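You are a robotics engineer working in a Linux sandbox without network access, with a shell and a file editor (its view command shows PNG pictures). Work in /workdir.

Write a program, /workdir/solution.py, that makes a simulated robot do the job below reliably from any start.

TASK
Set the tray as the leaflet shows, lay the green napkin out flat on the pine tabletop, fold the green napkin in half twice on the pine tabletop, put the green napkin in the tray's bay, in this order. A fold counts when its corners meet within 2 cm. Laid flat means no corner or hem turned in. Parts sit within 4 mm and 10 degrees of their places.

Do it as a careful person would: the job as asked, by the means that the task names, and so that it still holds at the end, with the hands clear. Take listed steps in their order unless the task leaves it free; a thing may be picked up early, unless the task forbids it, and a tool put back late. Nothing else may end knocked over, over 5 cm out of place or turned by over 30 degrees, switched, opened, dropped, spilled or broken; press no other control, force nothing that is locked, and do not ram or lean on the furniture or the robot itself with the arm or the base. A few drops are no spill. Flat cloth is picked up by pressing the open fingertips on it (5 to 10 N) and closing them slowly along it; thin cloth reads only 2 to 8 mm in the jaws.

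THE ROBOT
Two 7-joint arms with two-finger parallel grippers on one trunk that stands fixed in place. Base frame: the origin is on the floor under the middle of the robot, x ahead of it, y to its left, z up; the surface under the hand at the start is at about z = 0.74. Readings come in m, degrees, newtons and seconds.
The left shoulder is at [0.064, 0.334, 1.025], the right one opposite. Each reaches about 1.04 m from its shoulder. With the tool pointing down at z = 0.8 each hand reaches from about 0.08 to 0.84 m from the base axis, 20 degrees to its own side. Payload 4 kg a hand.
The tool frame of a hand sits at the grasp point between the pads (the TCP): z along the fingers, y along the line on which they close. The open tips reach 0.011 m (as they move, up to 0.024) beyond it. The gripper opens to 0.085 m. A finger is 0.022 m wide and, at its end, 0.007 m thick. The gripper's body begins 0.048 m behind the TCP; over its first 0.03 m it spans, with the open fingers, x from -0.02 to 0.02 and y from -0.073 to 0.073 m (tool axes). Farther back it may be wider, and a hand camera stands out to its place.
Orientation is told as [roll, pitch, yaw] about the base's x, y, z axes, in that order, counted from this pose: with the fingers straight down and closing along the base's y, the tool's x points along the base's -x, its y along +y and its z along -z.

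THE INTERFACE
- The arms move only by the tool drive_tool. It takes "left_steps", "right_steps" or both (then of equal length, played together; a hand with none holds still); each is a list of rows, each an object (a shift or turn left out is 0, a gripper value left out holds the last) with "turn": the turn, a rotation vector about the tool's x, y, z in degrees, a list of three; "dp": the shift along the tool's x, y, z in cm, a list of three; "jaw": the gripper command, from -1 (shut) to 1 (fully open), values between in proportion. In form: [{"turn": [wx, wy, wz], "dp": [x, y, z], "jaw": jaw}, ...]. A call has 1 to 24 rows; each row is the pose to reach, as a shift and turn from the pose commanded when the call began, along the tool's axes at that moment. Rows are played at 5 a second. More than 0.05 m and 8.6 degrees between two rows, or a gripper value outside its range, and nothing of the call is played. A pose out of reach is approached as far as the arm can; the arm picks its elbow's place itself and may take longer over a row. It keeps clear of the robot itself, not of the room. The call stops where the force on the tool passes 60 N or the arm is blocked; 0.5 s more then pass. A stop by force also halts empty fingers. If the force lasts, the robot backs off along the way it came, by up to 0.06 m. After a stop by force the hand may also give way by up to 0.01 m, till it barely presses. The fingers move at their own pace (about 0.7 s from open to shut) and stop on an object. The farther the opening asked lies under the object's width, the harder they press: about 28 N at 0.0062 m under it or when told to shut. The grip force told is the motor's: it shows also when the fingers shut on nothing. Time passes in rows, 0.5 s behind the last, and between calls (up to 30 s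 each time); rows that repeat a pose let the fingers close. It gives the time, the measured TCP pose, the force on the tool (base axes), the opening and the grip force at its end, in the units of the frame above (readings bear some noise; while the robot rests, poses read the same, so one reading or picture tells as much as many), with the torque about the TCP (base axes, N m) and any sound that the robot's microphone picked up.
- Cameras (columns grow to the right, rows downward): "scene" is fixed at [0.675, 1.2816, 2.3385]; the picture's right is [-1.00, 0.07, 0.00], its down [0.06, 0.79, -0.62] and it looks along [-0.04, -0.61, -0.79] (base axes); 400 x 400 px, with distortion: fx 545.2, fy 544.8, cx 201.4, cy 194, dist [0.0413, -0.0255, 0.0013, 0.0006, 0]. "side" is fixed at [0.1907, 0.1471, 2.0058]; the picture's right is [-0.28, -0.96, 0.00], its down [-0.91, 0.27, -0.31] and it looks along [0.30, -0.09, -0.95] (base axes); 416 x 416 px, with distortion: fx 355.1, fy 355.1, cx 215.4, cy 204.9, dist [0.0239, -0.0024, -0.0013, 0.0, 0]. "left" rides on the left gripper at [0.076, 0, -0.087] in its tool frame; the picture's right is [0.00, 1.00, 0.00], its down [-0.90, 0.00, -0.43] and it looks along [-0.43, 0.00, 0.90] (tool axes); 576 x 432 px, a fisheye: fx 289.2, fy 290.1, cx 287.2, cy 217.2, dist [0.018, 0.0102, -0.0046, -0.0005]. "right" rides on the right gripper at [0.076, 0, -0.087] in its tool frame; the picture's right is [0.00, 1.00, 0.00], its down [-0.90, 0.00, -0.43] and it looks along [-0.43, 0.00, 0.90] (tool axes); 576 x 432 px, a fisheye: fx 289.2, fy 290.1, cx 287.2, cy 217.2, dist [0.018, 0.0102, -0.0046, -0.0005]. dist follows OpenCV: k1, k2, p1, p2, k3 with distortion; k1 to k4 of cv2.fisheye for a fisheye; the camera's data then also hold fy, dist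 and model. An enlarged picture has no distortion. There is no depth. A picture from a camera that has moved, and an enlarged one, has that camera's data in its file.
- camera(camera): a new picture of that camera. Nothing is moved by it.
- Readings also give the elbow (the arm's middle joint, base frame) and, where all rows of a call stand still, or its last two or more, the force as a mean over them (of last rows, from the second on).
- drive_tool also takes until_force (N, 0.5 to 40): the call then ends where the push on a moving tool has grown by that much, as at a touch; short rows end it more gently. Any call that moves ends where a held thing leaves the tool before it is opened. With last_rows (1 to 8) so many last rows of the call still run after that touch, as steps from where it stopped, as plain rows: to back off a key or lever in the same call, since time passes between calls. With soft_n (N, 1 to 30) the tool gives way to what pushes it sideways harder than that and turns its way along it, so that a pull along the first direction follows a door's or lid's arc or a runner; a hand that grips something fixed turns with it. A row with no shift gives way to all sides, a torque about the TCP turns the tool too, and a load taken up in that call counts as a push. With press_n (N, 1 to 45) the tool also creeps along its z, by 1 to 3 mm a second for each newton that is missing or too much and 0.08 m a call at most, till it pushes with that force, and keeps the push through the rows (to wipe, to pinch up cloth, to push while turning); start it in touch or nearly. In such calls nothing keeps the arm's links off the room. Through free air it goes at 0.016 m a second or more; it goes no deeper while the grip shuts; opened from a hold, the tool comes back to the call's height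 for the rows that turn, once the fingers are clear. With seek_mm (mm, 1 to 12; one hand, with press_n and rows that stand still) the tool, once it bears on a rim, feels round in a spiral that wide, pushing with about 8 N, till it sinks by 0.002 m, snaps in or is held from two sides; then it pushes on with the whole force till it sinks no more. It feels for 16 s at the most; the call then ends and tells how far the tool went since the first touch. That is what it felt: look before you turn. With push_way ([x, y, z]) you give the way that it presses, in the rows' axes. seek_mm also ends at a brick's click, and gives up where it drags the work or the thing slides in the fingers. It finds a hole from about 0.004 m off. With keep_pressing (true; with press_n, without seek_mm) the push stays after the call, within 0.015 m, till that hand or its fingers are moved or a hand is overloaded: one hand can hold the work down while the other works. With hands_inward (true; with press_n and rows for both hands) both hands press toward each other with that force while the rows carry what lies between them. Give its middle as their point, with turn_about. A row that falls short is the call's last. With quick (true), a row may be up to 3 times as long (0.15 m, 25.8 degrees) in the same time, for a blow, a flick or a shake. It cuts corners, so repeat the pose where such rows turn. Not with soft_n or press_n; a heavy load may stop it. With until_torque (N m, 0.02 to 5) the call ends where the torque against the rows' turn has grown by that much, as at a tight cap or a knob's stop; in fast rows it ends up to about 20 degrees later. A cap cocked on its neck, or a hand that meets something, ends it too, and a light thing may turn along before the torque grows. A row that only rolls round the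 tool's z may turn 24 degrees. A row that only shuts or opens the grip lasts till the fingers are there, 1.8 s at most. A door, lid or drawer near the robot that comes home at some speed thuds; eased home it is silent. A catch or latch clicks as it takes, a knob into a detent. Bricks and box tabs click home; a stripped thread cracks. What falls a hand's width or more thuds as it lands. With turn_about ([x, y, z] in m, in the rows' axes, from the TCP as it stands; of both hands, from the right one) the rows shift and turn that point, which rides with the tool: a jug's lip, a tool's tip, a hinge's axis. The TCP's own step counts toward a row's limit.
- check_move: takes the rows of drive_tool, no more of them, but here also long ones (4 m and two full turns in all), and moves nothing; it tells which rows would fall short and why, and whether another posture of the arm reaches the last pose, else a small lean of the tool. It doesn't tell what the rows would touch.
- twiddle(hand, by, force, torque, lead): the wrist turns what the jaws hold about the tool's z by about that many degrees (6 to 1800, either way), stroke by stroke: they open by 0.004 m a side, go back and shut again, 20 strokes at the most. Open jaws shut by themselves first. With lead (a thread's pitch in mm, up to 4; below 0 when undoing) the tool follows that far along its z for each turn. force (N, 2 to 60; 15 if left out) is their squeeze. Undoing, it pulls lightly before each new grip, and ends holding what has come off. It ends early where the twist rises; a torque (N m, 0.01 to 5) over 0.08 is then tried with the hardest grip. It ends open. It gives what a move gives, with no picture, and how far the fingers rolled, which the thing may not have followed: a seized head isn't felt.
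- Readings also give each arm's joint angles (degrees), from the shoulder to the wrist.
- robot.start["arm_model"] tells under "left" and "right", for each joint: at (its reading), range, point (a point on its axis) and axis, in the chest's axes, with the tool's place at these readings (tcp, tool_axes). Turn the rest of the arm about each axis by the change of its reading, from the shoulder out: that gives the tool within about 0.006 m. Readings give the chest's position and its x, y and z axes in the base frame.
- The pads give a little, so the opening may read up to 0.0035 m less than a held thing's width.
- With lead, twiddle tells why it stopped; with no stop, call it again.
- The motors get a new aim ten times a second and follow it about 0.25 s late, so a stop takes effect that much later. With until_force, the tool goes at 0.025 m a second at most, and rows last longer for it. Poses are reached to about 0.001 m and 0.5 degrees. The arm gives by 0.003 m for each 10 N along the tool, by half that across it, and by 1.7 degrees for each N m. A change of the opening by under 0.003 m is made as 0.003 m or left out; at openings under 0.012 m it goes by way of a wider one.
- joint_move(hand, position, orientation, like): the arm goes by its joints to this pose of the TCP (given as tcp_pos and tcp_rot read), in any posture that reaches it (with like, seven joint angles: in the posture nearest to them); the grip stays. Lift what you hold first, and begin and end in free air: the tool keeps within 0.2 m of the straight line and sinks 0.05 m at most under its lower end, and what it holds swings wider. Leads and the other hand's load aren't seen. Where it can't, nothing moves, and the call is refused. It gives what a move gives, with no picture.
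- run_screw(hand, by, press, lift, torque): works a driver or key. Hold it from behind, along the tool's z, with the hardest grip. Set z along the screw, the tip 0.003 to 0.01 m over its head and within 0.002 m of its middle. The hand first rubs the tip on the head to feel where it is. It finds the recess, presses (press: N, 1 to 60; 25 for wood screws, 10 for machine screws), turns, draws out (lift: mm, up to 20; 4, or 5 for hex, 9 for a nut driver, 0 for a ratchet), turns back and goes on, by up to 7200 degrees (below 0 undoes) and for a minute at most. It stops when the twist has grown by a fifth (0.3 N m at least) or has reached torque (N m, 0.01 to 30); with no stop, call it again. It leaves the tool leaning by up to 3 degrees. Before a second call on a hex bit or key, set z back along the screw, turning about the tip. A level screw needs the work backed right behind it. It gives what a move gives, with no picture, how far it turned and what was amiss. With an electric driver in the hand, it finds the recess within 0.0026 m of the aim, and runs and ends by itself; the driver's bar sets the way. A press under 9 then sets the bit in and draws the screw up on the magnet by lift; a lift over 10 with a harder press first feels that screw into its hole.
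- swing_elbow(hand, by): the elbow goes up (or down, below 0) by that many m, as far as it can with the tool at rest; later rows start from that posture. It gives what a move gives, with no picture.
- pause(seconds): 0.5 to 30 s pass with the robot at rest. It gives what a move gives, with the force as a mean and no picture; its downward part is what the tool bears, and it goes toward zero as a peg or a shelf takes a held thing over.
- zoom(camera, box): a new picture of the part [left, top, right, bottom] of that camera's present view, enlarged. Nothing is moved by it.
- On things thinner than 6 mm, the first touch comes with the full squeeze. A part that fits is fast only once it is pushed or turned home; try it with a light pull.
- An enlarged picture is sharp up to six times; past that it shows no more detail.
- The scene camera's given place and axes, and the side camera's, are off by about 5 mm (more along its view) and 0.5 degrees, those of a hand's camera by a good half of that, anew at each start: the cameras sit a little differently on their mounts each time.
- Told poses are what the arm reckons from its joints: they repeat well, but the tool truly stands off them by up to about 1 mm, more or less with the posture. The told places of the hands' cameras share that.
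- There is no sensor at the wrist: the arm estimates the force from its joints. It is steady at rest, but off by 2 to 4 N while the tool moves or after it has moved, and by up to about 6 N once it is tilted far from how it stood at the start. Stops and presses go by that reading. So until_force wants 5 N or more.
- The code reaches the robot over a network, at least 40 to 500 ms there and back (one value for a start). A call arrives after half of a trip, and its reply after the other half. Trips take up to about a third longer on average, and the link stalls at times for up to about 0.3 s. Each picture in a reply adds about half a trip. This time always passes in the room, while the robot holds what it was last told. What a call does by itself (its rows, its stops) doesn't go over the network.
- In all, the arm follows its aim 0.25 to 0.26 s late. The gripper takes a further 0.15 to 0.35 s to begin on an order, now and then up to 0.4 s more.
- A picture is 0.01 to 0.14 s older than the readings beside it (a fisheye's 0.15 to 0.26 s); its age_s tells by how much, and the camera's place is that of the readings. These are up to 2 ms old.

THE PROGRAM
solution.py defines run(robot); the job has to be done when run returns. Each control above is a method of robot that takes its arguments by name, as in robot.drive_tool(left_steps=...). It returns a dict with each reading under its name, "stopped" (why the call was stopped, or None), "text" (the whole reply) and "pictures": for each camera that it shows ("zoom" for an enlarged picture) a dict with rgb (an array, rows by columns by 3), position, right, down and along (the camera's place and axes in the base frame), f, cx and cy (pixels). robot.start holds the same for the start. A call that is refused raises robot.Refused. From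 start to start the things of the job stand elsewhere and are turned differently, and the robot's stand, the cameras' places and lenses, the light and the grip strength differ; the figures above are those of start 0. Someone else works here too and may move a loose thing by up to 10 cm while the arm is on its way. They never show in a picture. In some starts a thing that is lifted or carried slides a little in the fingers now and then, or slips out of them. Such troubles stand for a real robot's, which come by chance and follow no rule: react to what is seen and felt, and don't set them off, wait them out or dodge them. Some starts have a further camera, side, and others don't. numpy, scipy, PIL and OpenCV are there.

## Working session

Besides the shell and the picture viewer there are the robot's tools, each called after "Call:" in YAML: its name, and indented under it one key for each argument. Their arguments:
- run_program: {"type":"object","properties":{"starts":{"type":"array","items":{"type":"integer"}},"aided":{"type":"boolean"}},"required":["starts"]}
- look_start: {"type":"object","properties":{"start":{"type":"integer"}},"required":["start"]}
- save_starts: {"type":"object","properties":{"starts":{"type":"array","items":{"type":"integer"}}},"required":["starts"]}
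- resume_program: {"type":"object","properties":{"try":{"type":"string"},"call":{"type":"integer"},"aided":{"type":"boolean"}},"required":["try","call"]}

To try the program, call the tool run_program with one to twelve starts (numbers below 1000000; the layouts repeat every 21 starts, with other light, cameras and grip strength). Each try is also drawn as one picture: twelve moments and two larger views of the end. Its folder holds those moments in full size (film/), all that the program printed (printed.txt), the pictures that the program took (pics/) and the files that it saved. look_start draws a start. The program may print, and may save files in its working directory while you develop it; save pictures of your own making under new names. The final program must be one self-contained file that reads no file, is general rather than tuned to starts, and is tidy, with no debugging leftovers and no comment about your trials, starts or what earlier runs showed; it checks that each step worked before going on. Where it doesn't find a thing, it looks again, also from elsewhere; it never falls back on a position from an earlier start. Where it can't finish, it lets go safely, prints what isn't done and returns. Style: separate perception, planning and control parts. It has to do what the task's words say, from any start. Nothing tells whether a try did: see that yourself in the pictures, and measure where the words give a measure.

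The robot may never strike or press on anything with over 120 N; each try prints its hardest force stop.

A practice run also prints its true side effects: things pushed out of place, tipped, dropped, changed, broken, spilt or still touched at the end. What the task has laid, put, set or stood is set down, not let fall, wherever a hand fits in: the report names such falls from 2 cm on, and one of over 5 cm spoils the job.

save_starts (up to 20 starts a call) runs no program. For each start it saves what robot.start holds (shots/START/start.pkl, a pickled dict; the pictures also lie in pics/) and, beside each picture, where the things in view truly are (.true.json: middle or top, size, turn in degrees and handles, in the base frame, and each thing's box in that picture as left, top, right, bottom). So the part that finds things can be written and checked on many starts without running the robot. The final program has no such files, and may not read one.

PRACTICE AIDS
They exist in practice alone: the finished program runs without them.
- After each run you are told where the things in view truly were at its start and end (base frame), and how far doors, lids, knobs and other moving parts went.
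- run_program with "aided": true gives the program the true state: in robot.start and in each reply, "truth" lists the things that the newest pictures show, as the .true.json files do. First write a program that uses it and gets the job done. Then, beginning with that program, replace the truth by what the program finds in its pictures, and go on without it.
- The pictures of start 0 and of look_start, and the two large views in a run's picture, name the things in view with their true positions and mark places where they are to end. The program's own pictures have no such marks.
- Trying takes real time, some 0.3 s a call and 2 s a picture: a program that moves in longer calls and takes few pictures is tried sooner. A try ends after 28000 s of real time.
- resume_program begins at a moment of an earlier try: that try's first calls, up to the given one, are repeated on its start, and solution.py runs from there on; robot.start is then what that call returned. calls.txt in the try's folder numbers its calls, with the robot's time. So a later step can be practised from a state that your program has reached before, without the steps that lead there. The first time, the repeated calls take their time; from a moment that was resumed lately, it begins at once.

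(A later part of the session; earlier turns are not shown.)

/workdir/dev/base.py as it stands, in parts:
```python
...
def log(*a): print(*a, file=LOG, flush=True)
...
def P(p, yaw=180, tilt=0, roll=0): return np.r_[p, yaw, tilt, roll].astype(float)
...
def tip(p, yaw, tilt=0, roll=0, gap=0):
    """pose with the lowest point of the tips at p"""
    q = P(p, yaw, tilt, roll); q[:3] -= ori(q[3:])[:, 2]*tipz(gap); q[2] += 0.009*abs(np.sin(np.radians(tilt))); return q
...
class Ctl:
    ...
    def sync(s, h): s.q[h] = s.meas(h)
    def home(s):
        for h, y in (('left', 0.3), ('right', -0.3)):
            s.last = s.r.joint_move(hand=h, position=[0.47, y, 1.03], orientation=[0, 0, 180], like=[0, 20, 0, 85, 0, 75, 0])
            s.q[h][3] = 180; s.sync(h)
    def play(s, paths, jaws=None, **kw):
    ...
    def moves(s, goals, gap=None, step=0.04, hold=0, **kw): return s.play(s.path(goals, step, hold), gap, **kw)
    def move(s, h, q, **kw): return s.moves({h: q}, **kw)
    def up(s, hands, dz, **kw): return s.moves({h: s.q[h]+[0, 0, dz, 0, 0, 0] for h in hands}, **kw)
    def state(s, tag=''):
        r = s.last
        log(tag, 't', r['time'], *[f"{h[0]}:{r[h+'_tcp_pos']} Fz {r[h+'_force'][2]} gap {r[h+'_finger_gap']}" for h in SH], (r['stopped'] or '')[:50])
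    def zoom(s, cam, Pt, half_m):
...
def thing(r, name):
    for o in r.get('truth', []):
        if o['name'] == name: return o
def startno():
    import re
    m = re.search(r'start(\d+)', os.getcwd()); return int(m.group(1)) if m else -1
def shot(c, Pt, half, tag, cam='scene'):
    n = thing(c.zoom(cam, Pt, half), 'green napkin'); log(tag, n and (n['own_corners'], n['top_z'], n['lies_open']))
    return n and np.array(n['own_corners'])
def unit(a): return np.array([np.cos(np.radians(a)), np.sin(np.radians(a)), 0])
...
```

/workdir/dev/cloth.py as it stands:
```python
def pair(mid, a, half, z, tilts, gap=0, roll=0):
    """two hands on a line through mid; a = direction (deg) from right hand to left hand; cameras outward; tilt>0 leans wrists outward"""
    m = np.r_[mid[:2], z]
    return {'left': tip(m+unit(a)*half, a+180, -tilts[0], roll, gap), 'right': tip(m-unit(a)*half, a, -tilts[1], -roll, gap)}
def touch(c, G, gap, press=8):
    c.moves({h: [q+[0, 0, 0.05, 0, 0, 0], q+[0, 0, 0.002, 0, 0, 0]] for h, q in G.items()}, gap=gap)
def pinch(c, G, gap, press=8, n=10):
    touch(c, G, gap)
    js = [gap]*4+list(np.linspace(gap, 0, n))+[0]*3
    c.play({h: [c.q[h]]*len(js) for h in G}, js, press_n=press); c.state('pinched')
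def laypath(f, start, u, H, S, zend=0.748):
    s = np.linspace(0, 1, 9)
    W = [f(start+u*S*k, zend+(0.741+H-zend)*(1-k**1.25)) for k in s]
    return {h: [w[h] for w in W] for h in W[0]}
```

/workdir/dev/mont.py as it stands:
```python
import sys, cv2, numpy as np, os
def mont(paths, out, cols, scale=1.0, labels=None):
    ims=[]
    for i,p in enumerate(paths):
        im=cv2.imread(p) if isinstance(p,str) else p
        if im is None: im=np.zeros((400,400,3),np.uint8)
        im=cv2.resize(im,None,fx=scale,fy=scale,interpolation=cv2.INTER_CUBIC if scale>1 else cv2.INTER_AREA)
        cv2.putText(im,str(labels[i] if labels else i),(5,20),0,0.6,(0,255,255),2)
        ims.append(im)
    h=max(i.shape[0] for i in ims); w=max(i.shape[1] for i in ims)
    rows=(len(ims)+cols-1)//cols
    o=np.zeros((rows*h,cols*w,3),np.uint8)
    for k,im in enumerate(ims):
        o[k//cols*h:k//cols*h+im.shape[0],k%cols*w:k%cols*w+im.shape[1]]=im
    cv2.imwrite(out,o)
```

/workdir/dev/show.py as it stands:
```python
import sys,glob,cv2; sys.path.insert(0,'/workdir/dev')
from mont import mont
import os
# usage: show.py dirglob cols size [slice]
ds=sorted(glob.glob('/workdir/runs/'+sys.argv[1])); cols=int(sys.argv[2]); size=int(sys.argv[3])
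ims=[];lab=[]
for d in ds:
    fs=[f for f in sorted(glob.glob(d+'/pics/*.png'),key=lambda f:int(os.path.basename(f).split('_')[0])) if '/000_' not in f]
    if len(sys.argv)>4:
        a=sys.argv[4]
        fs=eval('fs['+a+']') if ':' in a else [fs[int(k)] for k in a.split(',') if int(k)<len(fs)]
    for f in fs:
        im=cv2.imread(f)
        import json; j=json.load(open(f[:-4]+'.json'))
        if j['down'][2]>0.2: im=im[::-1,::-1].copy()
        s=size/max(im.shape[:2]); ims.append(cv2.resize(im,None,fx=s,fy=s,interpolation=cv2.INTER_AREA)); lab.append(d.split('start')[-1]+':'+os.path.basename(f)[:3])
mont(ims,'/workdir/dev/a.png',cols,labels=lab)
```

Call:
run_program:
  starts: [6,19,29,34]
  aided: true

```text
start 6: the program ran to its end; ended at 70 s after 28 calls; force stops 0; side effects: none; picture: runs/009_start6/film.png
truly, at the start (base frame, m): copper cup middle [0.66, -0.411, 0.76], turned -131.0 degrees; copper cup middle [0.553, -0.497, 0.76], turned 47.0 degrees; salt shaker middle [0.793, -0.544, 0.769], turned 108.0 degrees; pepper shaker middle [0.464, -0.417, 0.769], turned -148.0 degrees; mini white pumpkin middle [0.59, -0.368, 0.76], turned -173.0 degrees; mini orange pumpkin middle [0.424, -0.343, 0.761], turned -82.0 degrees; thanks card middle [0.772, -0.424, 0.776], turned -93.0 degrees; votive candle middle [0.665, -0.321, 0.774], turned 179.0 degrees; votive candle middle [0.652, -0.487, 0.774], turned 19.0 degrees; green napkin middle [0.556, 0.203, 0.74], its own corners [[0.462, 0.442, 0.741], [0.347, 0.117, 0.703], [0.645, -0.026, 0.741], [0.782, 0.299, 0.741]], 100% lying open; pine tabletop top [0.69, 0.0, 0.74], turned -90.0 degrees; tray's bay top [0.534, -0.17, 0.748], turned -90.0 degrees; guest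 tray middle [0.595, -0.17, 0.753], turned -90.0 degrees; card block middle [0.772, -0.424, 0.748], turned -93.0 degrees
truly, at the end (base frame, m): copper cup middle [0.66, -0.411, 0.76], turned -131.0 degrees; copper cup middle [0.553, -0.497, 0.76], turned 47.0 degrees; salt shaker middle [0.793, -0.544, 0.769], turned 108.0 degrees; pepper shaker middle [0.464, -0.417, 0.769], turned -148.0 degrees; mini white pumpkin middle [0.59, -0.368, 0.76], turned -173.0 degrees; mini orange pumpkin middle [0.424, -0.343, 0.761], turned -82.0 degrees; thanks card middle [0.772, -0.424, 0.776], turned -93.0 degrees; votive candle middle [0.665, -0.321, 0.774], turned 179.0 degrees; votive candle middle [0.652, -0.487, 0.774], turned 19.0 degrees; green napkin middle [0.644, 0.154, 0.749], its own corners [[0.652, 0.327, 0.741], [0.617, -0.011, 0.741], [0.644, -0.021, 0.741], [0.652, 0.321, 0.741]], 30% lying open; pine tabletop top [0.69, 0.0, 0.74], turned -90.0 degrees; tray's bay top [0.534, -0.17, 0.748], turned -90.0 degrees; guest tray middle [0.595, -0.17, 0.753], turned -90.0 degrees; tray leaflet middle [0.899, -0.05, 0.873], turned -90.0 degrees; card block middle [0.772, -0.424, 0.748], turned -93.0 degrees

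start 19: the program ran to its end; ended at 74 s after 28 calls; force stops 0; side effects: none; picture: runs/009_start19/film.png
truly, at the start (base frame, m): copper cup middle [0.791, -0.226, 0.76], turned 154.0 degrees; copper cup middle [0.557, -0.357, 0.76], turned -96.0 degrees; salt shaker middle [0.382, -0.438, 0.769], turned -52.0 degrees; pepper shaker middle [0.405, -0.257, 0.769], turned 165.0 degrees; mini white pumpkin middle [0.456, -0.379, 0.76], turned -69.0 degrees; mini orange pumpkin middle [0.474, -0.301, 0.761], turned -79.0 degrees; thanks card middle [0.688, -0.255, 0.776], turned -51.0 degrees; votive candle middle [0.389, -0.314, 0.774], turned -90.0 degrees; votive candle middle [0.75, -0.395, 0.774], turned -143.0 degrees; green napkin middle [0.547, 0.24, 0.741], its own corners [[0.432, 0.469, 0.741], [0.324, 0.133, 0.741], [0.654, 0.045, 0.777], [0.764, 0.355, 0.741]], 100% lying open; pine tabletop top [0.64, 0.1, 0.74], turned -90.0 degrees; tray's bay top [0.484, -0.07, 0.748], turned -90.0 degrees; card block middle [0.688, -0.255, 0.748], turned -51.0 degrees; guest tray middle [0.545, -0.07, 0.753], turned -90.0 degrees; tray leaflet middle [0.842, 0.037, 0.873], turned -91.0 degrees
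truly, at the end (base frame, m): copper cup middle [0.791, -0.226, 0.76], turned 154.0 degrees; copper cup middle [0.557, -0.357, 0.76], turned -96.0 degrees; salt shaker middle [0.382, -0.438, 0.769], turned -52.0 degrees; pepper shaker middle [0.405, -0.257, 0.769], turned 165.0 degrees; mini white pumpkin middle [0.456, -0.379, 0.76], turned -69.0 degrees; mini orange pumpkin middle [0.474, -0.301, 0.761], turned -79.0 degrees; thanks card middle [0.688, -0.255, 0.776], turned -51.0 degrees; votive candle middle [0.389, -0.314, 0.774], turned -90.0 degrees; votive candle middle [0.75, -0.395, 0.774], turned -143.0 degrees; green napkin middle [0.55, 0.248, 0.753], its own corners [[0.559, 0.426, 0.741], [0.535, 0.081, 0.741], [0.541, 0.074, 0.741], [0.564, 0.416, 0.741]], 24% lying open; pine tabletop top [0.64, 0.1, 0.74], turned -90.0 degrees; tray's bay top [0.484, -0.07, 0.748], turned -90.0 degrees; guest tray middle [0.545, -0.07, 0.753], turned -90.0 degrees; card block middle [0.688, -0.255, 0.748], turned -51.0 degrees; tray leaflet middle [0.842, 0.037, 0.873], turned -91.0 degrees

start 29: the program ran to its end; ended at 68 s after 27 calls; force stops 0; side effects: none; picture: runs/009_start29/film.png
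truly, at the start (base frame, m): copper cup middle [0.455, -0.464, 0.76], turned 3.0 degrees; copper cup middle [0.443, -0.585, 0.76], turned 118.0 degrees; salt shaker middle [0.392, -0.513, 0.769], turned -170.0 degrees; pepper shaker middle [0.395, -0.379, 0.769], turned 76.0 degrees; mini white pumpkin middle [0.674, -0.585, 0.76], turned -112.0 degrees; mini orange pumpkin middle [0.477, -0.396, 0.761], turned -92.0 degrees; thanks card middle [0.758, -0.47, 0.776], turned -112.0 degrees; votive candle middle [0.84, -0.533, 0.774], turned 131.0 degrees; votive candle middle [0.58, -0.418, 0.774], turned -136.0 degrees; green napkin middle [0.551, 0.112, 0.74], its own corners [[0.465, 0.354, 0.741], [0.347, 0.034, 0.695], [0.631, -0.105, 0.763], [0.778, 0.198, 0.741]], 100% lying open; pine tabletop top [0.69, -0.05, 0.74], turned -90.0 degrees; tray's bay top [0.534, -0.22, 0.748], turned -90.0 degrees; card block middle [0.758, -0.47, 0.748], turned -112.0 degrees; guest tray middle [0.595, -0.22, 0.753], turned -90.0 degrees
truly, at the end (base frame, m): copper cup middle [0.455, -0.464, 0.76], turned 3.0 degrees; copper cup middle [0.443, -0.585, 0.76], turned 118.0 degrees; salt shaker middle [0.392, -0.513, 0.769], turned -170.0 degrees; pepper shaker middle [0.395, -0.379, 0.769], turned 76.0 degrees; mini white pumpkin middle [0.674, -0.585, 0.76], turned -112.0 degrees; mini orange pumpkin middle [0.477, -0.396, 0.761], turned -92.0 degrees; thanks card middle [0.758, -0.47, 0.776], turned -112.0 degrees; votive candle middle [0.84, -0.533, 0.774], turned 131.0 degrees; votive candle middle [0.58, -0.418, 0.774], turned -136.0 degrees; green napkin middle [0.515, 0.108, 0.741], its own corners [[0.593, 0.292, 0.741], [0.596, -0.059, 0.741], [0.599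, -0.068, 0.743], [0.597, 0.283, 0.742]], 52% lying open; pine tabletop top [0.69, -0.05, 0.74], turned -90.0 degrees; tray's bay top [0.534, -0.22, 0.748], turned -90.0 degrees; guest tray middle [0.595, -0.22, 0.753], turned -90.0 degrees

start 34: the program ran to its end; ended at 70 s after 27 calls; force stops 0; side effects: none; picture: runs/009_start34/film.png
truly, at the start (base frame, m): copper cup middle [0.784, -0.32, 0.76], turned -102.0 degrees; copper cup middle [0.622, -0.323, 0.76], turned -176.0 degrees; salt shaker middle [0.567, -0.222, 0.769], turned -25.0 degrees; pepper shaker middle [0.4, -0.275, 0.769], turned -156.0 degrees; mini white pumpkin middle [0.394, -0.371, 0.76], turned 73.0 degrees; mini orange pumpkin middle [0.468, -0.265, 0.761], turned -83.0 degrees; thanks card middle [0.784, -0.198, 0.776], turned -126.0 degrees; votive candle middle [0.537, -0.283, 0.774], turned -179.0 degrees; votive candle middle [0.698, -0.378, 0.774], turned -86.0 degrees; green napkin middle [0.503, 0.275, 0.74], its own corners [[0.378, 0.499, 0.741], [0.296, 0.158, 0.717], [0.621, 0.059, 0.741], [0.715, 0.4, 0.741]], 100% lying open; pine tabletop top [0.64, 0.1, 0.74], turned -90.0 degrees; tray's bay top [0.484, -0.07, 0.748], turned -90.0 degrees; guest tray middle [0.545, -0.07, 0.753], turned -90.0 degrees; tray leaflet middle [0.844, 0.126, 0.873], turned -91.0 degrees; card block middle [0.784, -0.198, 0.748], turned -126.0 degrees
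truly, at the end (base frame, m): copper cup middle [0.784, -0.32, 0.76], turned -102.0 degrees; copper cup middle [0.622, -0.323, 0.76], turned -176.0 degrees; salt shaker middle [0.567, -0.222, 0.769], turned -25.0 degrees; pepper shaker middle [0.4, -0.275, 0.769], turned -156.0 degrees; mini white pumpkin middle [0.394, -0.371, 0.76], turned 73.0 degrees; mini orange pumpkin middle [0.468, -0.265, 0.761], turned -83.0 degrees; thanks card middle [0.784, -0.198, 0.776], turned -126.0 degrees; votive candle middle [0.537, -0.283, 0.774], turned -179.0 degrees; votive candle middle [0.698, -0.378, 0.774], turned -86.0 degrees; green napkin middle [0.557, 0.274, 0.75], its own corners [[0.559, 0.452, 0.741], [0.541, 0.11, 0.741], [0.545, 0.101, 0.741], [0.576, 0.441, 0.741]], 25% lying open; pine tabletop top [0.64, 0.1, 0.74], turned -90.0 degrees; tray's bay top [0.484, -0.07, 0.748], turned -90.0 degrees; guest tray middle [0.545, -0.07, 0.753], turned -90.0 degrees; tray leaflet middle [0.844, 0.126, 0.873], turned -91.0 degrees
```

```bash
cd /workdir; d=$(ls runs | tail -1 | cut -c1-3); cat runs/${d}_*/log.txt | cut -c1-200; python3 dev/show.py "${d}_*" 5 320
```

```text
start 19
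[0.5439 0.2449 0.741 ] 71.6943868028008
pressed t 24.0 l:[0.5853, 0.3664, 0.7603] Fz 5.8 gap 0.0608 r:[0.5053, 0.125, 0.7614] Fz 4.5 gap 0.0605 
dragged t 26.0 l:[0.5463, 0.3878, 0.76] Fz 3.3 gap 0.0608 r:[0.5441, 0.1338, 0.7614] Fz 6.9 gap 0.0608 
short right [  0.5441   0.1338   0.9114  90.2    -12.2      0.1   ] [  0.5432   0.1322   0.8988  90.1    -12.3      0.5   ] None 
dragged ([[0.37, 0.434, 0.741], [0.369, 0.081, 0.741], [0.72, 0.077, 0.741], [0.716, 0.429, 0.741]], 0.743, 1.0)
[0.5437 0.2552 0.741 ] 89.7547984462487
pinched t 39.9 l:[0.5442, 0.404, 0.7654] Fz 7.0 gap 0.0024 r:[0.5448, 0.1098, 0.7663] Fz 8.1 gap 0.0024 
lifted t 42.6 l:[0.5445, 0.4038, 0.9473] Fz -2.0 gap 0.0024 r:[0.5421, 0.1088, 0.9458] Fz 0.7 gap 0.0024 
lifted ([[0.541, 0.436, 0.778], [0.541, 0.083, 0.773], [0.545, 0.073, 0.778], [0.548, 0.426, 0.778]], 0.937, 0.08)
short left [  0.605    0.4089   0.9512 270.      -5.       0.    ] [  0.5508   0.4044   0.9467 269.7     -5.1      0.3   ] None 
short right [  0.605    0.1141   0.9518  90.     -12.       0.    ] [  0.5417   0.1093   0.9453  89.9    -12.2     -0.6   ] None 
short left [  0.405    0.4089   0.7732 270.      -5.       0.    ] [  0.5578   0.4046   0.946  269.7     -5.1      0.3   ] None 
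short right [  0.405    0.1141   0.7738  90.     -12.       0.    ] [  0.5431   0.1092   0.9457  89.9    -12.2     -0.5   ] None 
laid t 44.9 l:[0.5578, 0.4046, 0.946] Fz -0.3 gap 0.0024 r:[0.5431, 0.1092, 0.9457] Fz 1.7 gap 0.0024 
short left [  0.5577   0.4047   1.096  269.95    -5.1      0.25  ] [  0.5476   0.4045   0.9777 270.2     -5.1      0.2   ] None 
short right [  0.5431   0.1092   1.0956  89.9    -12.2     -0.5   ] [  0.5348   0.108    0.9682  89.9    -12.      -0.4   ] None 
fold1 ([[0.559, 0.426, 0.741], [0.535, 0.081, 0.741], [0.541, 0.074, 0.741], [0.564, 0.416, 0.741]], 0.786, 0.24)
ERR1 [ 0.005 -0.01   0.   ] [ 0.006 -0.007  0.   ]
pinched t 60.1 l:[0.4647, 0.2554, 0.7614] Fz -0.9 gap 0.0473 r:[0.4501, -0.2498, 0.9994] Fz 0.1 gap 0.0405 stopped in row 7 (left hand): the held thing left 
lifted t 62.8 l:[0.4637, 0.2552, 0.9508] Fz -0.3 gap 0.0473 r:[0.45, -0.2499, 0.9994] Fz 0.5 gap 0.0405 
lifted ([[0.559, 0.426, 0.741], [0.535, 0.081, 0.741], [0.541, 0.074, 0.741], [0.564, 0.416, 0.741]], 0.786, 0.24)
laid t 69.3 l:[0.4637, 0.1145, 0.7755] Fz 0.7 gap 0.0473 r:[0.45, -0.2498, 0.9994] Fz 0.6 gap 0.0405 
fold2 ([[0.559, 0.426, 0.741], [0.535, 0.081, 0.741], [0.541, 0.074, 0.741], [0.564, 0.416, 0.741]], 0.786, 0.24)
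ERR2 [[ 0.0092  0.1768  0.    ]
 [-0.0148 -0.1682  0.    ]
 [-0.0088 -0.1752  0.    ]
 [ 0.0142  0.1668  0.    ]]
start 29
[0.543  0.1185 0.741 ] 63.50821704323144
pressed t 22.5 l:[0.6012, 0.2329, 0.7602] Fz 7.8 gap 0.0609 r:[0.4864, 0.0053, 0.7615] Fz 5.6 gap 0.0609 
dragged t 25.6 l:[0.5962, 0.2381, 0.7602] Fz 5.5 gap 0.0609 r:[0.5944, -0.0154, 0.7614] Fz 7.7 gap 0.0612 
dragged ([[0.424, 0.289, 0.741], [0.428, -0.064, 0.741], [0.772, -0.067, 0.741], [0.772, 0.282, 0.741]], 0.745, 1.0)
[0.599 0.11  0.741] 89.75339128106035
pinched t 35.6 l:[0.599, 0.2583, 0.7659] Fz 8.4 gap 0.0024 r:[0.6002, -0.0358, 0.7665] Fz 7.9 gap 0.0024 
lifted t 38.4 l:[0.599, 0.2591, 0.9473] Fz 0.7 gap 0.0024 r:[0.5969, -0.0361, 0.9449] Fz -1.8 gap 0.0024 
lifted ([[0.586, 0.294, 0.779], [0.594, -0.059, 0.773], [0.595, -0.066, 0.775], [0.6, 0.284, 0.78]], 0.936, 0.08)
laid t 44.5 l:[0.4541, 0.2586, 0.7719] Fz 0.7 gap 0.0024 r:[0.4548, -0.036, 0.7716] Fz -1.9 gap 0.0024 
fold1 ([[0.593, 0.292, 0.741], [0.596, -0.059, 0.741], [0.599, -0.068, 0.743], [0.597, 0.283, 0.742]], 0.755, 0.52)
ERR1 [ 0.004 -0.009  0.001] [ 0.003 -0.009  0.002]
short left [  0.5721   0.1118   0.8616 180.4081 -10.       0.    ] [  0.4875   0.2176   0.9048 244.5     -6.4      0.4   ] stopped in row 6 (left hand): the arm was blocked (arm near the other arm); t
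short right [  0.4515   0.111    0.8623   0.4081 -20.       0.    ] [  0.453    0.0052   0.9043  64.7    -14.5      0.1   ] stopped in row 6 (left hand): the arm was blocked (arm near the other arm); 
short left [  0.5721   0.1118   0.7636 180.4081 -10.       0.    ] [  0.494    0.2095   0.8977 239.8     -6.4      0.4   ] None 
short right [  0.4515   0.111    0.7643   0.4081 -20.       0.    ] [  0.4531   0.0167   0.895   57.6    -15.1      0.1   ] None 
pinched t 60.7 l:[0.4964, 0.2149, 0.8455] Fz -0.9 gap 0.0 r:[0.4446, 0.0024, 0.8347] Fz -0.6 gap 0.0 
short left [  0.572    0.1114   0.9517 180.     -10.       0.    ] [  0.5039   0.2043   0.8557 234.      -6.7      0.3   ] None 
short right [  0.4526   0.1114   0.9521   0.     -20.       0.    ] [  0.4456   0.0148   0.8482  51.1    -15.7      0.2   ] None 
lifted t 61.8 l:[0.5039, 0.2043, 0.8557] Fz -0.9 gap 0.0 r:[0.4456, 0.0148, 0.8482] Fz -3.3 gap 0.0 
lifted ([[0.593, 0.292, 0.741], [0.596, -0.059, 0.741], [0.599, -0.068, 0.743], [0.597, 0.283, 0.742]], 0.755, 0.52)
short left [  0.572    0.1714   0.9517 180.     -10.       0.    ] [  0.505    0.2045   0.8568 233.3     -7.       0.5   ] stopped in row 2 (left hand): the arm was blocked (arm near the other arm); t
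short right [  0.4526   0.1714   0.9521   0.     -20.       0.    ] [  0.445    0.0173   0.8497  50.5    -15.7      0.1   ] stopped in row 2 (left hand): the arm was blocked (arm near the other arm); 
short left [  0.572    0.0012   0.8068 180.     -10.       0.    ] [  0.5051   0.2047   0.8569 233.3     -7.       0.5   ] stopped in row 1 (left hand): the arm was blocked (arm near the other arm); t
short right [  0.4526   0.0012   0.8072   0.     -20.       0.    ] [  0.4451   0.0172   0.8496  50.4    -15.7      0.1   ] stopped in row 1 (left hand): the arm was blocked (arm near the other arm); 
laid t 63.8 l:[0.5051, 0.2047, 0.8569] Fz 1.1 gap 0.0 r:[0.4451, 0.0172, 0.8496] Fz -1.6 gap 0.0 stopped in row 1 (left hand): the arm was blocked 
fold2 ([[0.593, 0.292, 0.741], [0.596, -0.059, 0.741], [0.599, -0.068, 0.743], [0.597, 0.283, 0.742]], 0.755, 0.52)
ERR2 [[-0.0032  0.18   -0.0008]
 [-0.0002 -0.171  -0.0008]
 [ 0.0028 -0.18    0.0012]
 [ 0.0008  0.171   0.0002]]
start 34
[0.4988 0.2791 0.741 ] 74.01013275493644
pressed t 24.5 l:[0.5347, 0.4029, 0.7607] Fz 6.1 gap 0.0608 r:[0.4642, 0.1577, 0.7612] Fz 5.9 gap 0.0605 
dragged t 27.1 l:[0.5451, 0.3893, 0.7607] Fz 7.9 gap 0.0608 r:[0.5447, 0.1343, 0.7612] Fz 5.2 gap 0.0608 
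short left [  0.5451   0.3893   0.9107 269.8     -5.       0.    ] [  0.5451   0.3874   0.893  269.7     -5.      -0.1   ] None 
short right [  0.5447   0.1343   0.9112  90.2    -11.9     -0.5   ] [  0.5439   0.1336   0.8851  90.1    -12.      -0.2   ] None 
dragged ([[0.369, 0.439, 0.741], [0.372, 0.086, 0.741], [0.716, 0.08, 0.741], [0.72, 0.432, 0.741]], 0.743, 1.0)
[0.5443 0.2592 0.741 ] 89.42706130231652
pinched t 36.8 l:[0.5456, 0.4085, 0.7658] Fz 7.2 gap 0.0023 r:[0.5444, 0.1134, 0.7668] Fz 8.7 gap 0.002 
lifted t 42.7 l:[0.5455, 0.4076, 0.9468] Fz -1.6 gap 0.0023 r:[0.5414, 0.1114, 0.9449] Fz 0.5 gap 0.002 
lifted ([[0.542, 0.441, 0.777], [0.537, 0.088, 0.773], [0.539, 0.08, 0.776], [0.549, 0.433, 0.778]], 0.936, 0.06)
short left [  0.605    0.4089   0.9512 270.      -5.       0.    ] [  0.5519   0.4078   0.9467 269.3     -5.1      0.3   ] None 
short right [  0.605    0.1141   0.9518  90.     -12.       0.    ] [  0.5416   0.1113   0.9447  89.4    -12.2     -0.3   ] None 
short left [  0.405    0.4089   0.7732 270.      -5.       0.    ] [  0.5586   0.4079   0.946  269.7     -5.       0.2   ] None 
short right [  0.405    0.1141   0.7738  90.     -12.       0.    ] [  0.5451   0.111    0.9443  89.5    -11.8     -0.1   ] None 
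laid t 44.6 l:[0.5586, 0.4079, 0.946] Fz -1.8 gap 0.0023 r:[0.5451, 0.111, 0.9443] Fz 0.7 gap 0.002 
short left [  0.5586   0.4079   1.096  269.75    -5.       0.2   ] [  0.5499   0.4082   0.9993 269.8     -5.       0.1   ] None 
short right [  0.5452   0.1108   1.0945  89.45   -11.85    -0.1   ] [  0.534    0.1096   0.9746  89.5    -11.6      0.1   ] None 
fold1 ([[0.559, 0.452, 0.741], [0.541, 0.11, 0.741], [0.545, 0.101, 0.741], [0.576, 0.441, 0.741]], 0.769, 0.25)
ERR1 [ 0.017 -0.011  0.   ] [ 0.004 -0.009  0.   ]
short left [  0.5311   0.2777   0.8616 175.8905 -10.       0.    ] [  0.5477   0.3927   0.9832 258.7     -5.5      0.2   ] None 
short right [  0.4109   0.2864   0.8623  -4.1095 -20.       0.    ] [  0.5285   0.1148   0.9701  85.8    -11.7      0.5   ] None 
short left [  0.5311   0.2777   0.7636 175.8905 -10.       0.    ] [  0.5458   0.3795   0.9633 249.2     -6.       0.4   ] None 
short right [  0.4109   0.2864   0.7643  -4.1095 -20.       0.    ] [  0.519    0.1283   0.9553  78.9    -11.2      0.8   ] None 
pinched t 60.5 l:[0.5478, 0.385, 0.9075] Fz 0.6 gap 0.0 r:[0.5178, 0.1203, 0.9128] Fz 2.6 gap 0.0 
short left [  0.5312   0.2822   0.9517 180.     -10.       0.    ] [  0.5439   0.3619   0.9185 233.3     -7.2      0.2   ] None 
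short right [  0.4119   0.2822   0.9521   0.     -20.       0.    ] [  0.5018   0.1432   0.9181  67.2    -12.4      0.9   ] None 
lifted t 64.8 l:[0.5439, 0.3619, 0.9185] Fz 0.6 gap 0.0 r:[0.5018, 0.1432, 0.9181] Fz -0.2 gap 0.0 
lifted ([[0.559, 0.452, 0.741], [0.541, 0.11, 0.741], [0.545, 0.101, 0.741], [0.576, 0.441, 0.741]], 0.769, 0.25)
short left [  0.5312   0.3422   0.9517 180.     -10.       0.    ] [  0.5435   0.3612   0.919  231.2     -7.1      0.3   ] None 
short right [  0.4119   0.3422   0.9521   0.     -20.       0.    ] [  0.5007   0.1445   0.9178  66.8    -12.3      1.    ] None 
short left [  0.5312   0.1968   0.8309 180.     -10.       0.    ] [  0.5431   0.3608   0.9199 229.4     -7.2      0.3   ] None 
short right [  0.4119   0.1968   0.8313   0.     -20.       0.    ] [  0.4991   0.1458   0.9185  65.9    -12.3      1.    ] None 
laid t 66.7 l:[0.5431, 0.3608, 0.9199] Fz -1.0 gap 0.0 r:[0.4991, 0.1458, 0.9185] Fz -0.2 gap 0.0 
short left [  0.5431   0.2608   1.0698 229.4     -7.15     0.25  ] [  0.5426   0.3479   0.9521 229.4     -7.1      0.2   ] None 
short right [  0.499    0.0457   1.0685  65.9    -12.3      1.    ] [  0.4988   0.1365   0.9435  65.9    -12.2      1.    ] None 
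fold2 ([[0.559, 0.452, 0.741], [0.541, 0.11, 0.741], [0.545, 0.101, 0.741], [0.576, 0.441, 0.741]], 0.769, 0.25)
ERR2 [[ 0.0038  0.176   0.    ]
 [-0.0142 -0.166   0.    ]
 [-0.0102 -0.175   0.    ]
 [ 0.0207  0.165   0.    ]]
start 6
[0.5524 0.208  0.741 ] 66.44487863473479
pressed t 23.0 l:[0.6041, 0.3252, 0.7603] Fz 6.6 gap 0.0608 r:[0.5018, 0.0916, 0.7624] Fz 5.7 gap 0.0608 
dragged t 26.0 l:[0.5963, 0.2898, 0.7604] Fz 4.9 gap 0.0608 r:[0.5937, 0.0349, 0.7622] Fz 3.5 gap 0.0608 
dragged ([[0.421, 0.344, 0.741], [0.419, -0.009, 0.741], [0.764, -0.02, 0.741], [0.771, 0.333, 0.741]], 0.742, 1.0)
[0.5938 0.162  0.741 ] 88.73242014602931
pinched t 34.5 l:[0.5984, 0.309, 0.7659] Fz 7.4 gap 0.0024 r:[0.5924, 0.0165, 0.7677] Fz 7.7 gap 0.0024 
lifted t 37.2 l:[0.5965, 0.3101, 0.9458] Fz -0.5 gap 0.0024 r:[0.5895, 0.0154, 0.9451] Fz -0.5 gap 0.0024 
lifted ([[0.598, 0.345, 0.778], [0.586, -0.007, 0.773], [0.59, -0.015, 0.774], [0.602, 0.337, 0.778]], 0.935, 0.07)
short left [  0.655    0.3089   0.9512 270.      -5.       0.    ] [  0.6371   0.308    0.9471 269.6     -5.4      0.5   ] None 
short right [  0.655    0.0141   0.9518  90.     -12.       0.    ] [  0.627    0.0135   0.9467  89.6    -12.1     -0.3   ] None 
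short left [  0.455    0.3089   0.7732 270.      -5.       0.    ] [  0.6428   0.3089   0.945  269.7     -5.3      0.6   ] None 
short right [  0.455    0.0141   0.7738  90.     -12.       0.    ] [  0.6275   0.014    0.9467  89.6    -12.      -0.2   ] None 
laid t 39.6 l:[0.6428, 0.3089, 0.945] Fz -1.0 gap 0.0024 r:[0.6275, 0.014, 0.9467] Fz 0.5 gap 0.0024 
short left [  0.6428   0.3089   1.0952 269.7     -5.3      0.55  ] [  0.634    0.3092   0.9983 269.7     -5.3      0.4   ] None 
short right [  0.6276   0.0137   1.0967  89.6    -12.      -0.2   ] [  0.6167   0.012    0.9863  89.4    -11.6      0.6   ] None 
fold1 ([[0.652, 0.327, 0.741], [0.617, -0.011, 0.741], [0.644, -0.021, 0.741], [0.652, 0.321, 0.741]], 0.77, 0.3)
ERR1 [ 0.    -0.006  0.   ] [ 0.027 -0.01   0.   ]
pinched t 58.3 l:[0.5568, 0.1578, 0.7627] Fz -0.4 gap 0.0396 r:[0.4499, -0.2496, 0.9997] Fz 0.3 gap 0.0404 stopped in row 8 (left hand): the held thing left 
lifted t 61.0 l:[0.5557, 0.1593, 0.9502] Fz 1.2 gap 0.0396 r:[0.4498, -0.2492, 1.0] Fz 0.0 gap 0.0404 
lifted ([[0.652, 0.327, 0.741], [0.617, -0.011, 0.741], [0.644, -0.021, 0.741], [0.652, 0.321, 0.741]], 0.77, 0.3)
laid t 67.1 l:[0.556, 0.0201, 0.7754] Fz -0.5 gap 0.0396 r:[0.4497, -0.2493, 1.0] Fz 0.1 gap 0.0404 
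fold2 ([[0.652, 0.327, 0.741], [0.617, -0.011, 0.741], [0.644, -0.021, 0.741], [0.652, 0.321, 0.741]], 0.77, 0.3)
ERR2 [[ 0.0107  0.173   0.    ]
 [-0.0243 -0.165   0.    ]
 [ 0.0027 -0.175   0.    ]
 [ 0.0107  0.167   0.    ]]
```

View /workdir/dev/a.png

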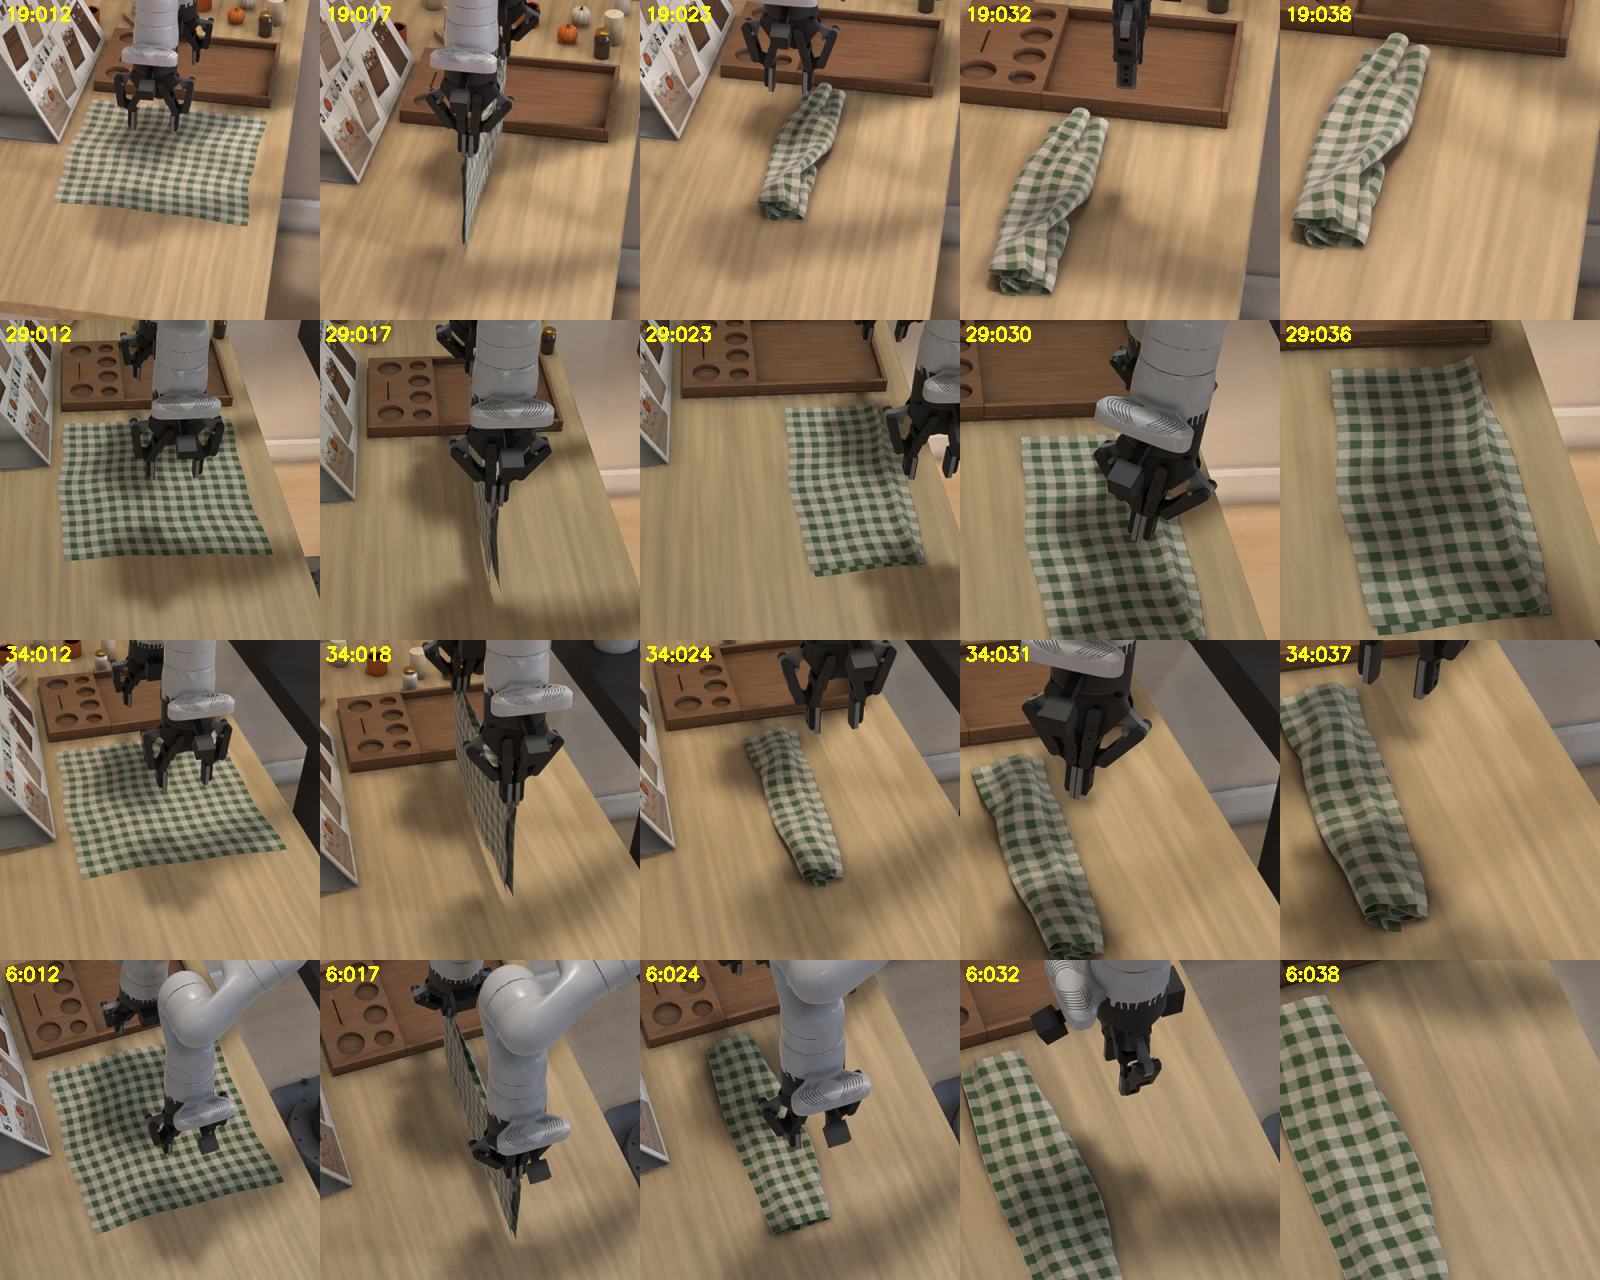

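```bash
cd /workdir
cat runs/009_start19/calls.txt | head -18 | tr '\n' ';'
cat dev/base.py dev/cloth.py > solution.py; cat >> solution.py <<'E'
def main(robot):
    c = Ctl(robot); c.q['left'][3] = 270; c.q['right'][3] = 90; c.sync('left'); c.sync('right')
    r = robot.pause(seconds=0.5); log(r['text'])
    r = robot.check_move(right_steps=[dict(dp=[0, 6, 0])]); log(r)
    r = robot.check_move(right_steps=[dict(dp=[0, 0, -6])]); log(r['text'])
    r = robot.check_move(left_steps=[dict(dp=[0, -6, 0])]); log(r['text'])
    r = robot.swing_elbow(hand='right', by=0.2); log(r['text'])
E
```

```text
1 7.9 s joint_move;2 16.7 s joint_move;3 20.6 s drive_tool;4 22.5 s drive_tool;5 24.0 s drive_tool;6 26.0 s drive_tool;7 30.6 s drive_tool;8 30.8 s zoom;9 33.0 s drive_tool;10 39.9 s drive_tool;11 42.6 s drive_tool;12 42.9 s zoom;13 43.9 s drive_tool;14 44.9 s drive_tool;15 46.5 s drive_tool;16 48.4 s drive_tool;17 48.6 s zoom;18 52.3 s drive_tool;
```

Call:
resume_program:
  try: "009_start19"
  call: 13

```text
start 19: the program ran to its end; ended at 47 s after 5 calls; force stops 0; side effects: gt napkin is still touched; picture: runs/010_start19/film.png
truly, at the start (base frame, m): copper cup middle [0.791, -0.226, 0.76], turned 154.0 degrees; copper cup middle [0.557, -0.357, 0.76], turned -96.0 degrees; salt shaker middle [0.382, -0.438, 0.769], turned -52.0 degrees; pepper shaker middle [0.405, -0.257, 0.769], turned 165.0 degrees; mini white pumpkin middle [0.456, -0.379, 0.76], turned -69.0 degrees; mini orange pumpkin middle [0.474, -0.301, 0.761], turned -79.0 degrees; thanks card middle [0.688, -0.255, 0.776], turned -51.0 degrees; votive candle middle [0.389, -0.314, 0.774], turned -90.0 degrees; votive candle middle [0.75, -0.395, 0.774], turned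 -143.0 degrees; green napkin middle [0.547, 0.24, 0.741], its own corners [[0.432, 0.469, 0.741], [0.324, 0.133, 0.741], [0.654, 0.045, 0.777], [0.764, 0.355, 0.741]], 100% lying open; pine tabletop top [0.64, 0.1, 0.74], turned -90.0 degrees; tray's bay top [0.484, -0.07, 0.748], turned -90.0 degrees; card block middle [0.688, -0.255, 0.748], turned -51.0 degrees; guest tray middle [0.545, -0.07, 0.753], turned -90.0 degrees; tray leaflet middle [0.842, 0.037, 0.873], turned -91.0 degrees
truly, at the end (base frame, m): copper cup middle [0.791, -0.226, 0.76], turned 154.0 degrees; copper cup middle [0.557, -0.357, 0.76], turned -96.0 degrees; salt shaker middle [0.382, -0.438, 0.769], turned -52.0 degrees; pepper shaker middle [0.405, -0.257, 0.769], turned 165.0 degrees; mini white pumpkin middle [0.456, -0.379, 0.76], turned -69.0 degrees; mini orange pumpkin middle [0.474, -0.301, 0.761], turned -79.0 degrees; thanks card middle [0.688, -0.255, 0.776], turned -51.0 degrees; votive candle middle [0.389, -0.314, 0.774], turned -90.0 degrees; votive candle middle [0.75, -0.395, 0.774], turned -143.0 degrees; green napkin middle [0.547, 0.251, 0.858], its own corners [[0.55, 0.437, 0.778], [0.54, 0.084, 0.773], [0.544, 0.074, 0.778], [0.554, 0.426, 0.778]], 8% lying open; pine tabletop top [0.64, 0.1, 0.74], turned -90.0 degrees; tray's bay top [0.484, -0.07, 0.748], turned -90.0 degrees; guest tray middle [0.545, -0.07, 0.753], turned -90.0 degrees; tray leaflet middle [0.842, 0.037, 0.873], turned -91.0 degrees; card block middle [0.688, -0.255, 0.748], turned -51.0 degrees
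```

```bash
cd /workdir; d=$(ls runs | tail -1); grep -v -E "torque|force|gap|chest" runs/$d/log.txt | cut -c1-600
```

```text
time: 45.1
left_tcp_pos: [0.5507, 0.4043, 0.9466]
left_tcp_rot: [-0.2, 5.1, -90.3]
left_joint angles: [9.4, 30.8, 23.7, 86.1, -7.6, 64.7, -75.2]
left_elbow: [0.2762, 0.3, 1.3849]
right_tcp_pos: [0.5419, 0.1092, 0.9454]
right_tcp_rot: [0.6, 12.2, 89.9]
right_joint angles: [48.8, 70.1, 58.6, 5.9, -47.7, 115.4, -130.3]
right_elbow: [0.328, -0.0361, 1.163]
{'stopped': None, 'text': 'every row is in reach', 'every row is in reach': '', 'pictures': {}}
right hand would fall short: row 1 (row 1: joint 4, 6 at its end (1 is at the shoulder); short by 0.051 m and 0.0 degrees; no clear posture reaches the last pose from here; it does with the tool turned by [0.0, -29.0, 6.0] degrees about the base axes)
every row is in reach
time: 46.9
left_tcp_pos: [0.5507, 0.4043, 0.9466]
left_tcp_rot: [-0.2, 5.1, -90.3]
left_joint angles: [9.4, 30.8, 23.7, 86.1, -7.6, 64.7, -75.2]
left_elbow: [0.2762, 0.3, 1.3849]
right_tcp_pos: [0.5419, 0.1092, 0.9454]
right_tcp_rot: [0.6, 12.2, 89.9]
right_joint angles: [48.8, 70.1, 58.6, 5.9, -47.7, 115.4, -130.3]
right_elbow: [0.328, -0.0361, 1.163]
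right hand out of reach, approached as far as the arm can: row 1
```

```bash
cd /workdir
cat > dev/cloth.py <<'E'
def pair(mid, a, half, z, tilts, gap=0, roll=0):
    """two hands on a line through mid; a = direction (deg) from right hand to left hand; cameras outward; tilt>0 leans wrists outward"""
    m = np.r_[mid[:2], z]
    return {'left': tip(m+unit(a)*half, a+180, tilts[0], roll, gap), 'right': tip(m-unit(a)*half, a, tilts[1], -roll, gap)}
def touch(c, G, gap, press=8):
    c.moves({h: [q+[0, 0, 0.05, 0, 0, 0], q+[0, 0, 0.002, 0, 0, 0]] for h, q in G.items()}, gap=gap)
def pinch(c, G, gap, press=8, n=10):
    touch(c, G, gap)
    js = [gap]*4+list(np.linspace(gap, 0, n))+[0]*3
    c.play({h: [c.q[h]]*len(js) for h in G}, js, press_n=press); c.state('pinched')
    if c.last['stopped']:
        js = list(np.linspace(max(c.last[h+'_finger_gap'] for h in G), 0, n))+[0]*3
        c.play({h: [c.q[h]]*len(js) for h in G}, js, press_n=press); c.state('pinched')
def laypath(f, start, u, H, S, zend=0.748):
    s = np.linspace(0, 1, 9)
    W = [f(start+u*S*k, zend+(0.741+H-zend)*(1-k**1.25)) for k in s]
    return {h: [w[h] for w in W] for h in W[0]}
def frame(C):
    good = [i for i in range(4) if abs(C[i][2]-0.741) < 0.004]
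    M = np.array([[-1, 1], [-1, -1], [1, -1], [1, 1]])*0.176
    a = (M[good, 0]+1j*M[good, 1]); b = C[good, 0]+1j*C[good, 1]
    r = np.vdot(a-a.mean(), b-b.mean()); r /= abs(r); m = b.mean()-r*a.mean()
    return np.array([m.real, m.imag, 0.741]), np.degrees(np.angle(r))+90
def mm(a): return np.round(np.array(a)*1000).astype(int).tolist()
def release(c, G, u, gap=0.03):
    c.moves({h: c.q[h] for h in G}, gap=gap); c.moves({h: [c.q[h]+np.r_[u*0.015+[0, 0, 0.02], 0, 0, 0], c.q[h]+np.r_[u*0.02+[0, 0, 0.12], 0, 0, 0]] for h in G}, step=0.03)
E
cat dev/base.py dev/cloth.py > solution.py; cat >> solution.py <<'E'
def main(robot):
    c = Ctl(robot); v = startno(); log('start', v)
    C = np.array(thing(robot.start, 'green napkin')['own_corners']); t = np.array(thing(robot.start, 'guest tray')['centre'])
    c.home()
    m, a = frame(C)
    goal = np.array([t[0]+0.0, t[1]+0.33, 0.741])
    g = 0.06; tl = (3, 15)
    G = pair(m, a, 0.13, 0.741, tl, g)
    c.moves({h: q+[0, 0, 0.12, 0, 0, 0] for h, q in G.items()}, gap=g)
    touch(c, G, g)
    c.play({h: [c.q[h]]*4 for h in G}, press_n=6)
    E = pair(goal, 90, 0.13, 0.741, tl, g)
    for h in E: E[h][2] = c.q[h][2]
    c.moves(E, step=0.012, press_n=6)
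    c.up(E, 0.06); C = np.array(thing(robot.camera(camera='scene'), 'green napkin')['own_corners'])
    m, a = frame(C)
    pinch(c, pair(m, a, 0.15, 0.741, tl, g), g)
    f = lambda p, z: pair(p, 90, 0.151, z, tl)
    c.moves(pair(m, a, 0.151, 0.741+0.165, tl), step=0.025)
    st = np.array([t[0]+0.04, goal[1], 0])
    c.moves(f(st, 0.741+0.165), step=0.02)
    c.moves(laypath(f, st, -unit(0), 0.16, 0.2), step=0.018)
    release(c, G, -unit(0))
    C = shot(c, goal, 0.25, 'fold1'); log('ERR1', mm(C[3]-C[0]), mm(C[2]-C[1]), 'hem-spine', mm(C.mean(0)-st+[0.2,0,0]))
    hem = C.mean(0); d = C[0]+C[3]-C[1]-C[2]; a = np.degrees(np.arctan2(d[1], d[0])); m = hem+unit(a+90)*0.086
    if v < 21:
        c.move('right', P([0.45, -0.25, 1.0], 120))
        f = lambda p, z: {'left': tip([p[0], p[1], z], 180, 0)}
        G = {'left': tip(np.r_[m[:2], 0.742], a+90, 0, 0, g)}
        c.moves({h: q+[0, 0, 0.1, 0, 0, 0] for h, q in G.items()}, gap=g)
    else:
        tl = (12, 22)
        f = lambda p, z: pair(p, 0, 0.066, z, tl)
        G = pair(m, a-90, 0.065, 0.742, tl, g)
        c.moves(pair(m, 45, 0.14, 0.86, tl, g), gap=g); c.moves(pair(m, a-90, 0.08, 0.84, tl, g))
    pinch(c, G, g)
    c.moves(f(m, 0.741+0.165), step=0.025); c.state('lifted'); shot(c, m+[0, 0, 0.08], 0.18, 'lifted')
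    st = m+[0, 0.06, 0]
    c.moves(f(st, 0.741+0.165), step=0.02)
    c.moves(laypath(f, st, -unit(90), 0.16, 0.2, 0.751), step=0.018)
    release(c, G, -unit(90))
    C = shot(c, m, 0.16, 'fold2'); log('ERR2', mm(C-C.mean(0)))
    c.zoom('left', m+[0,-0.05,0], 0.14)
E
```

```text
(no output)
```

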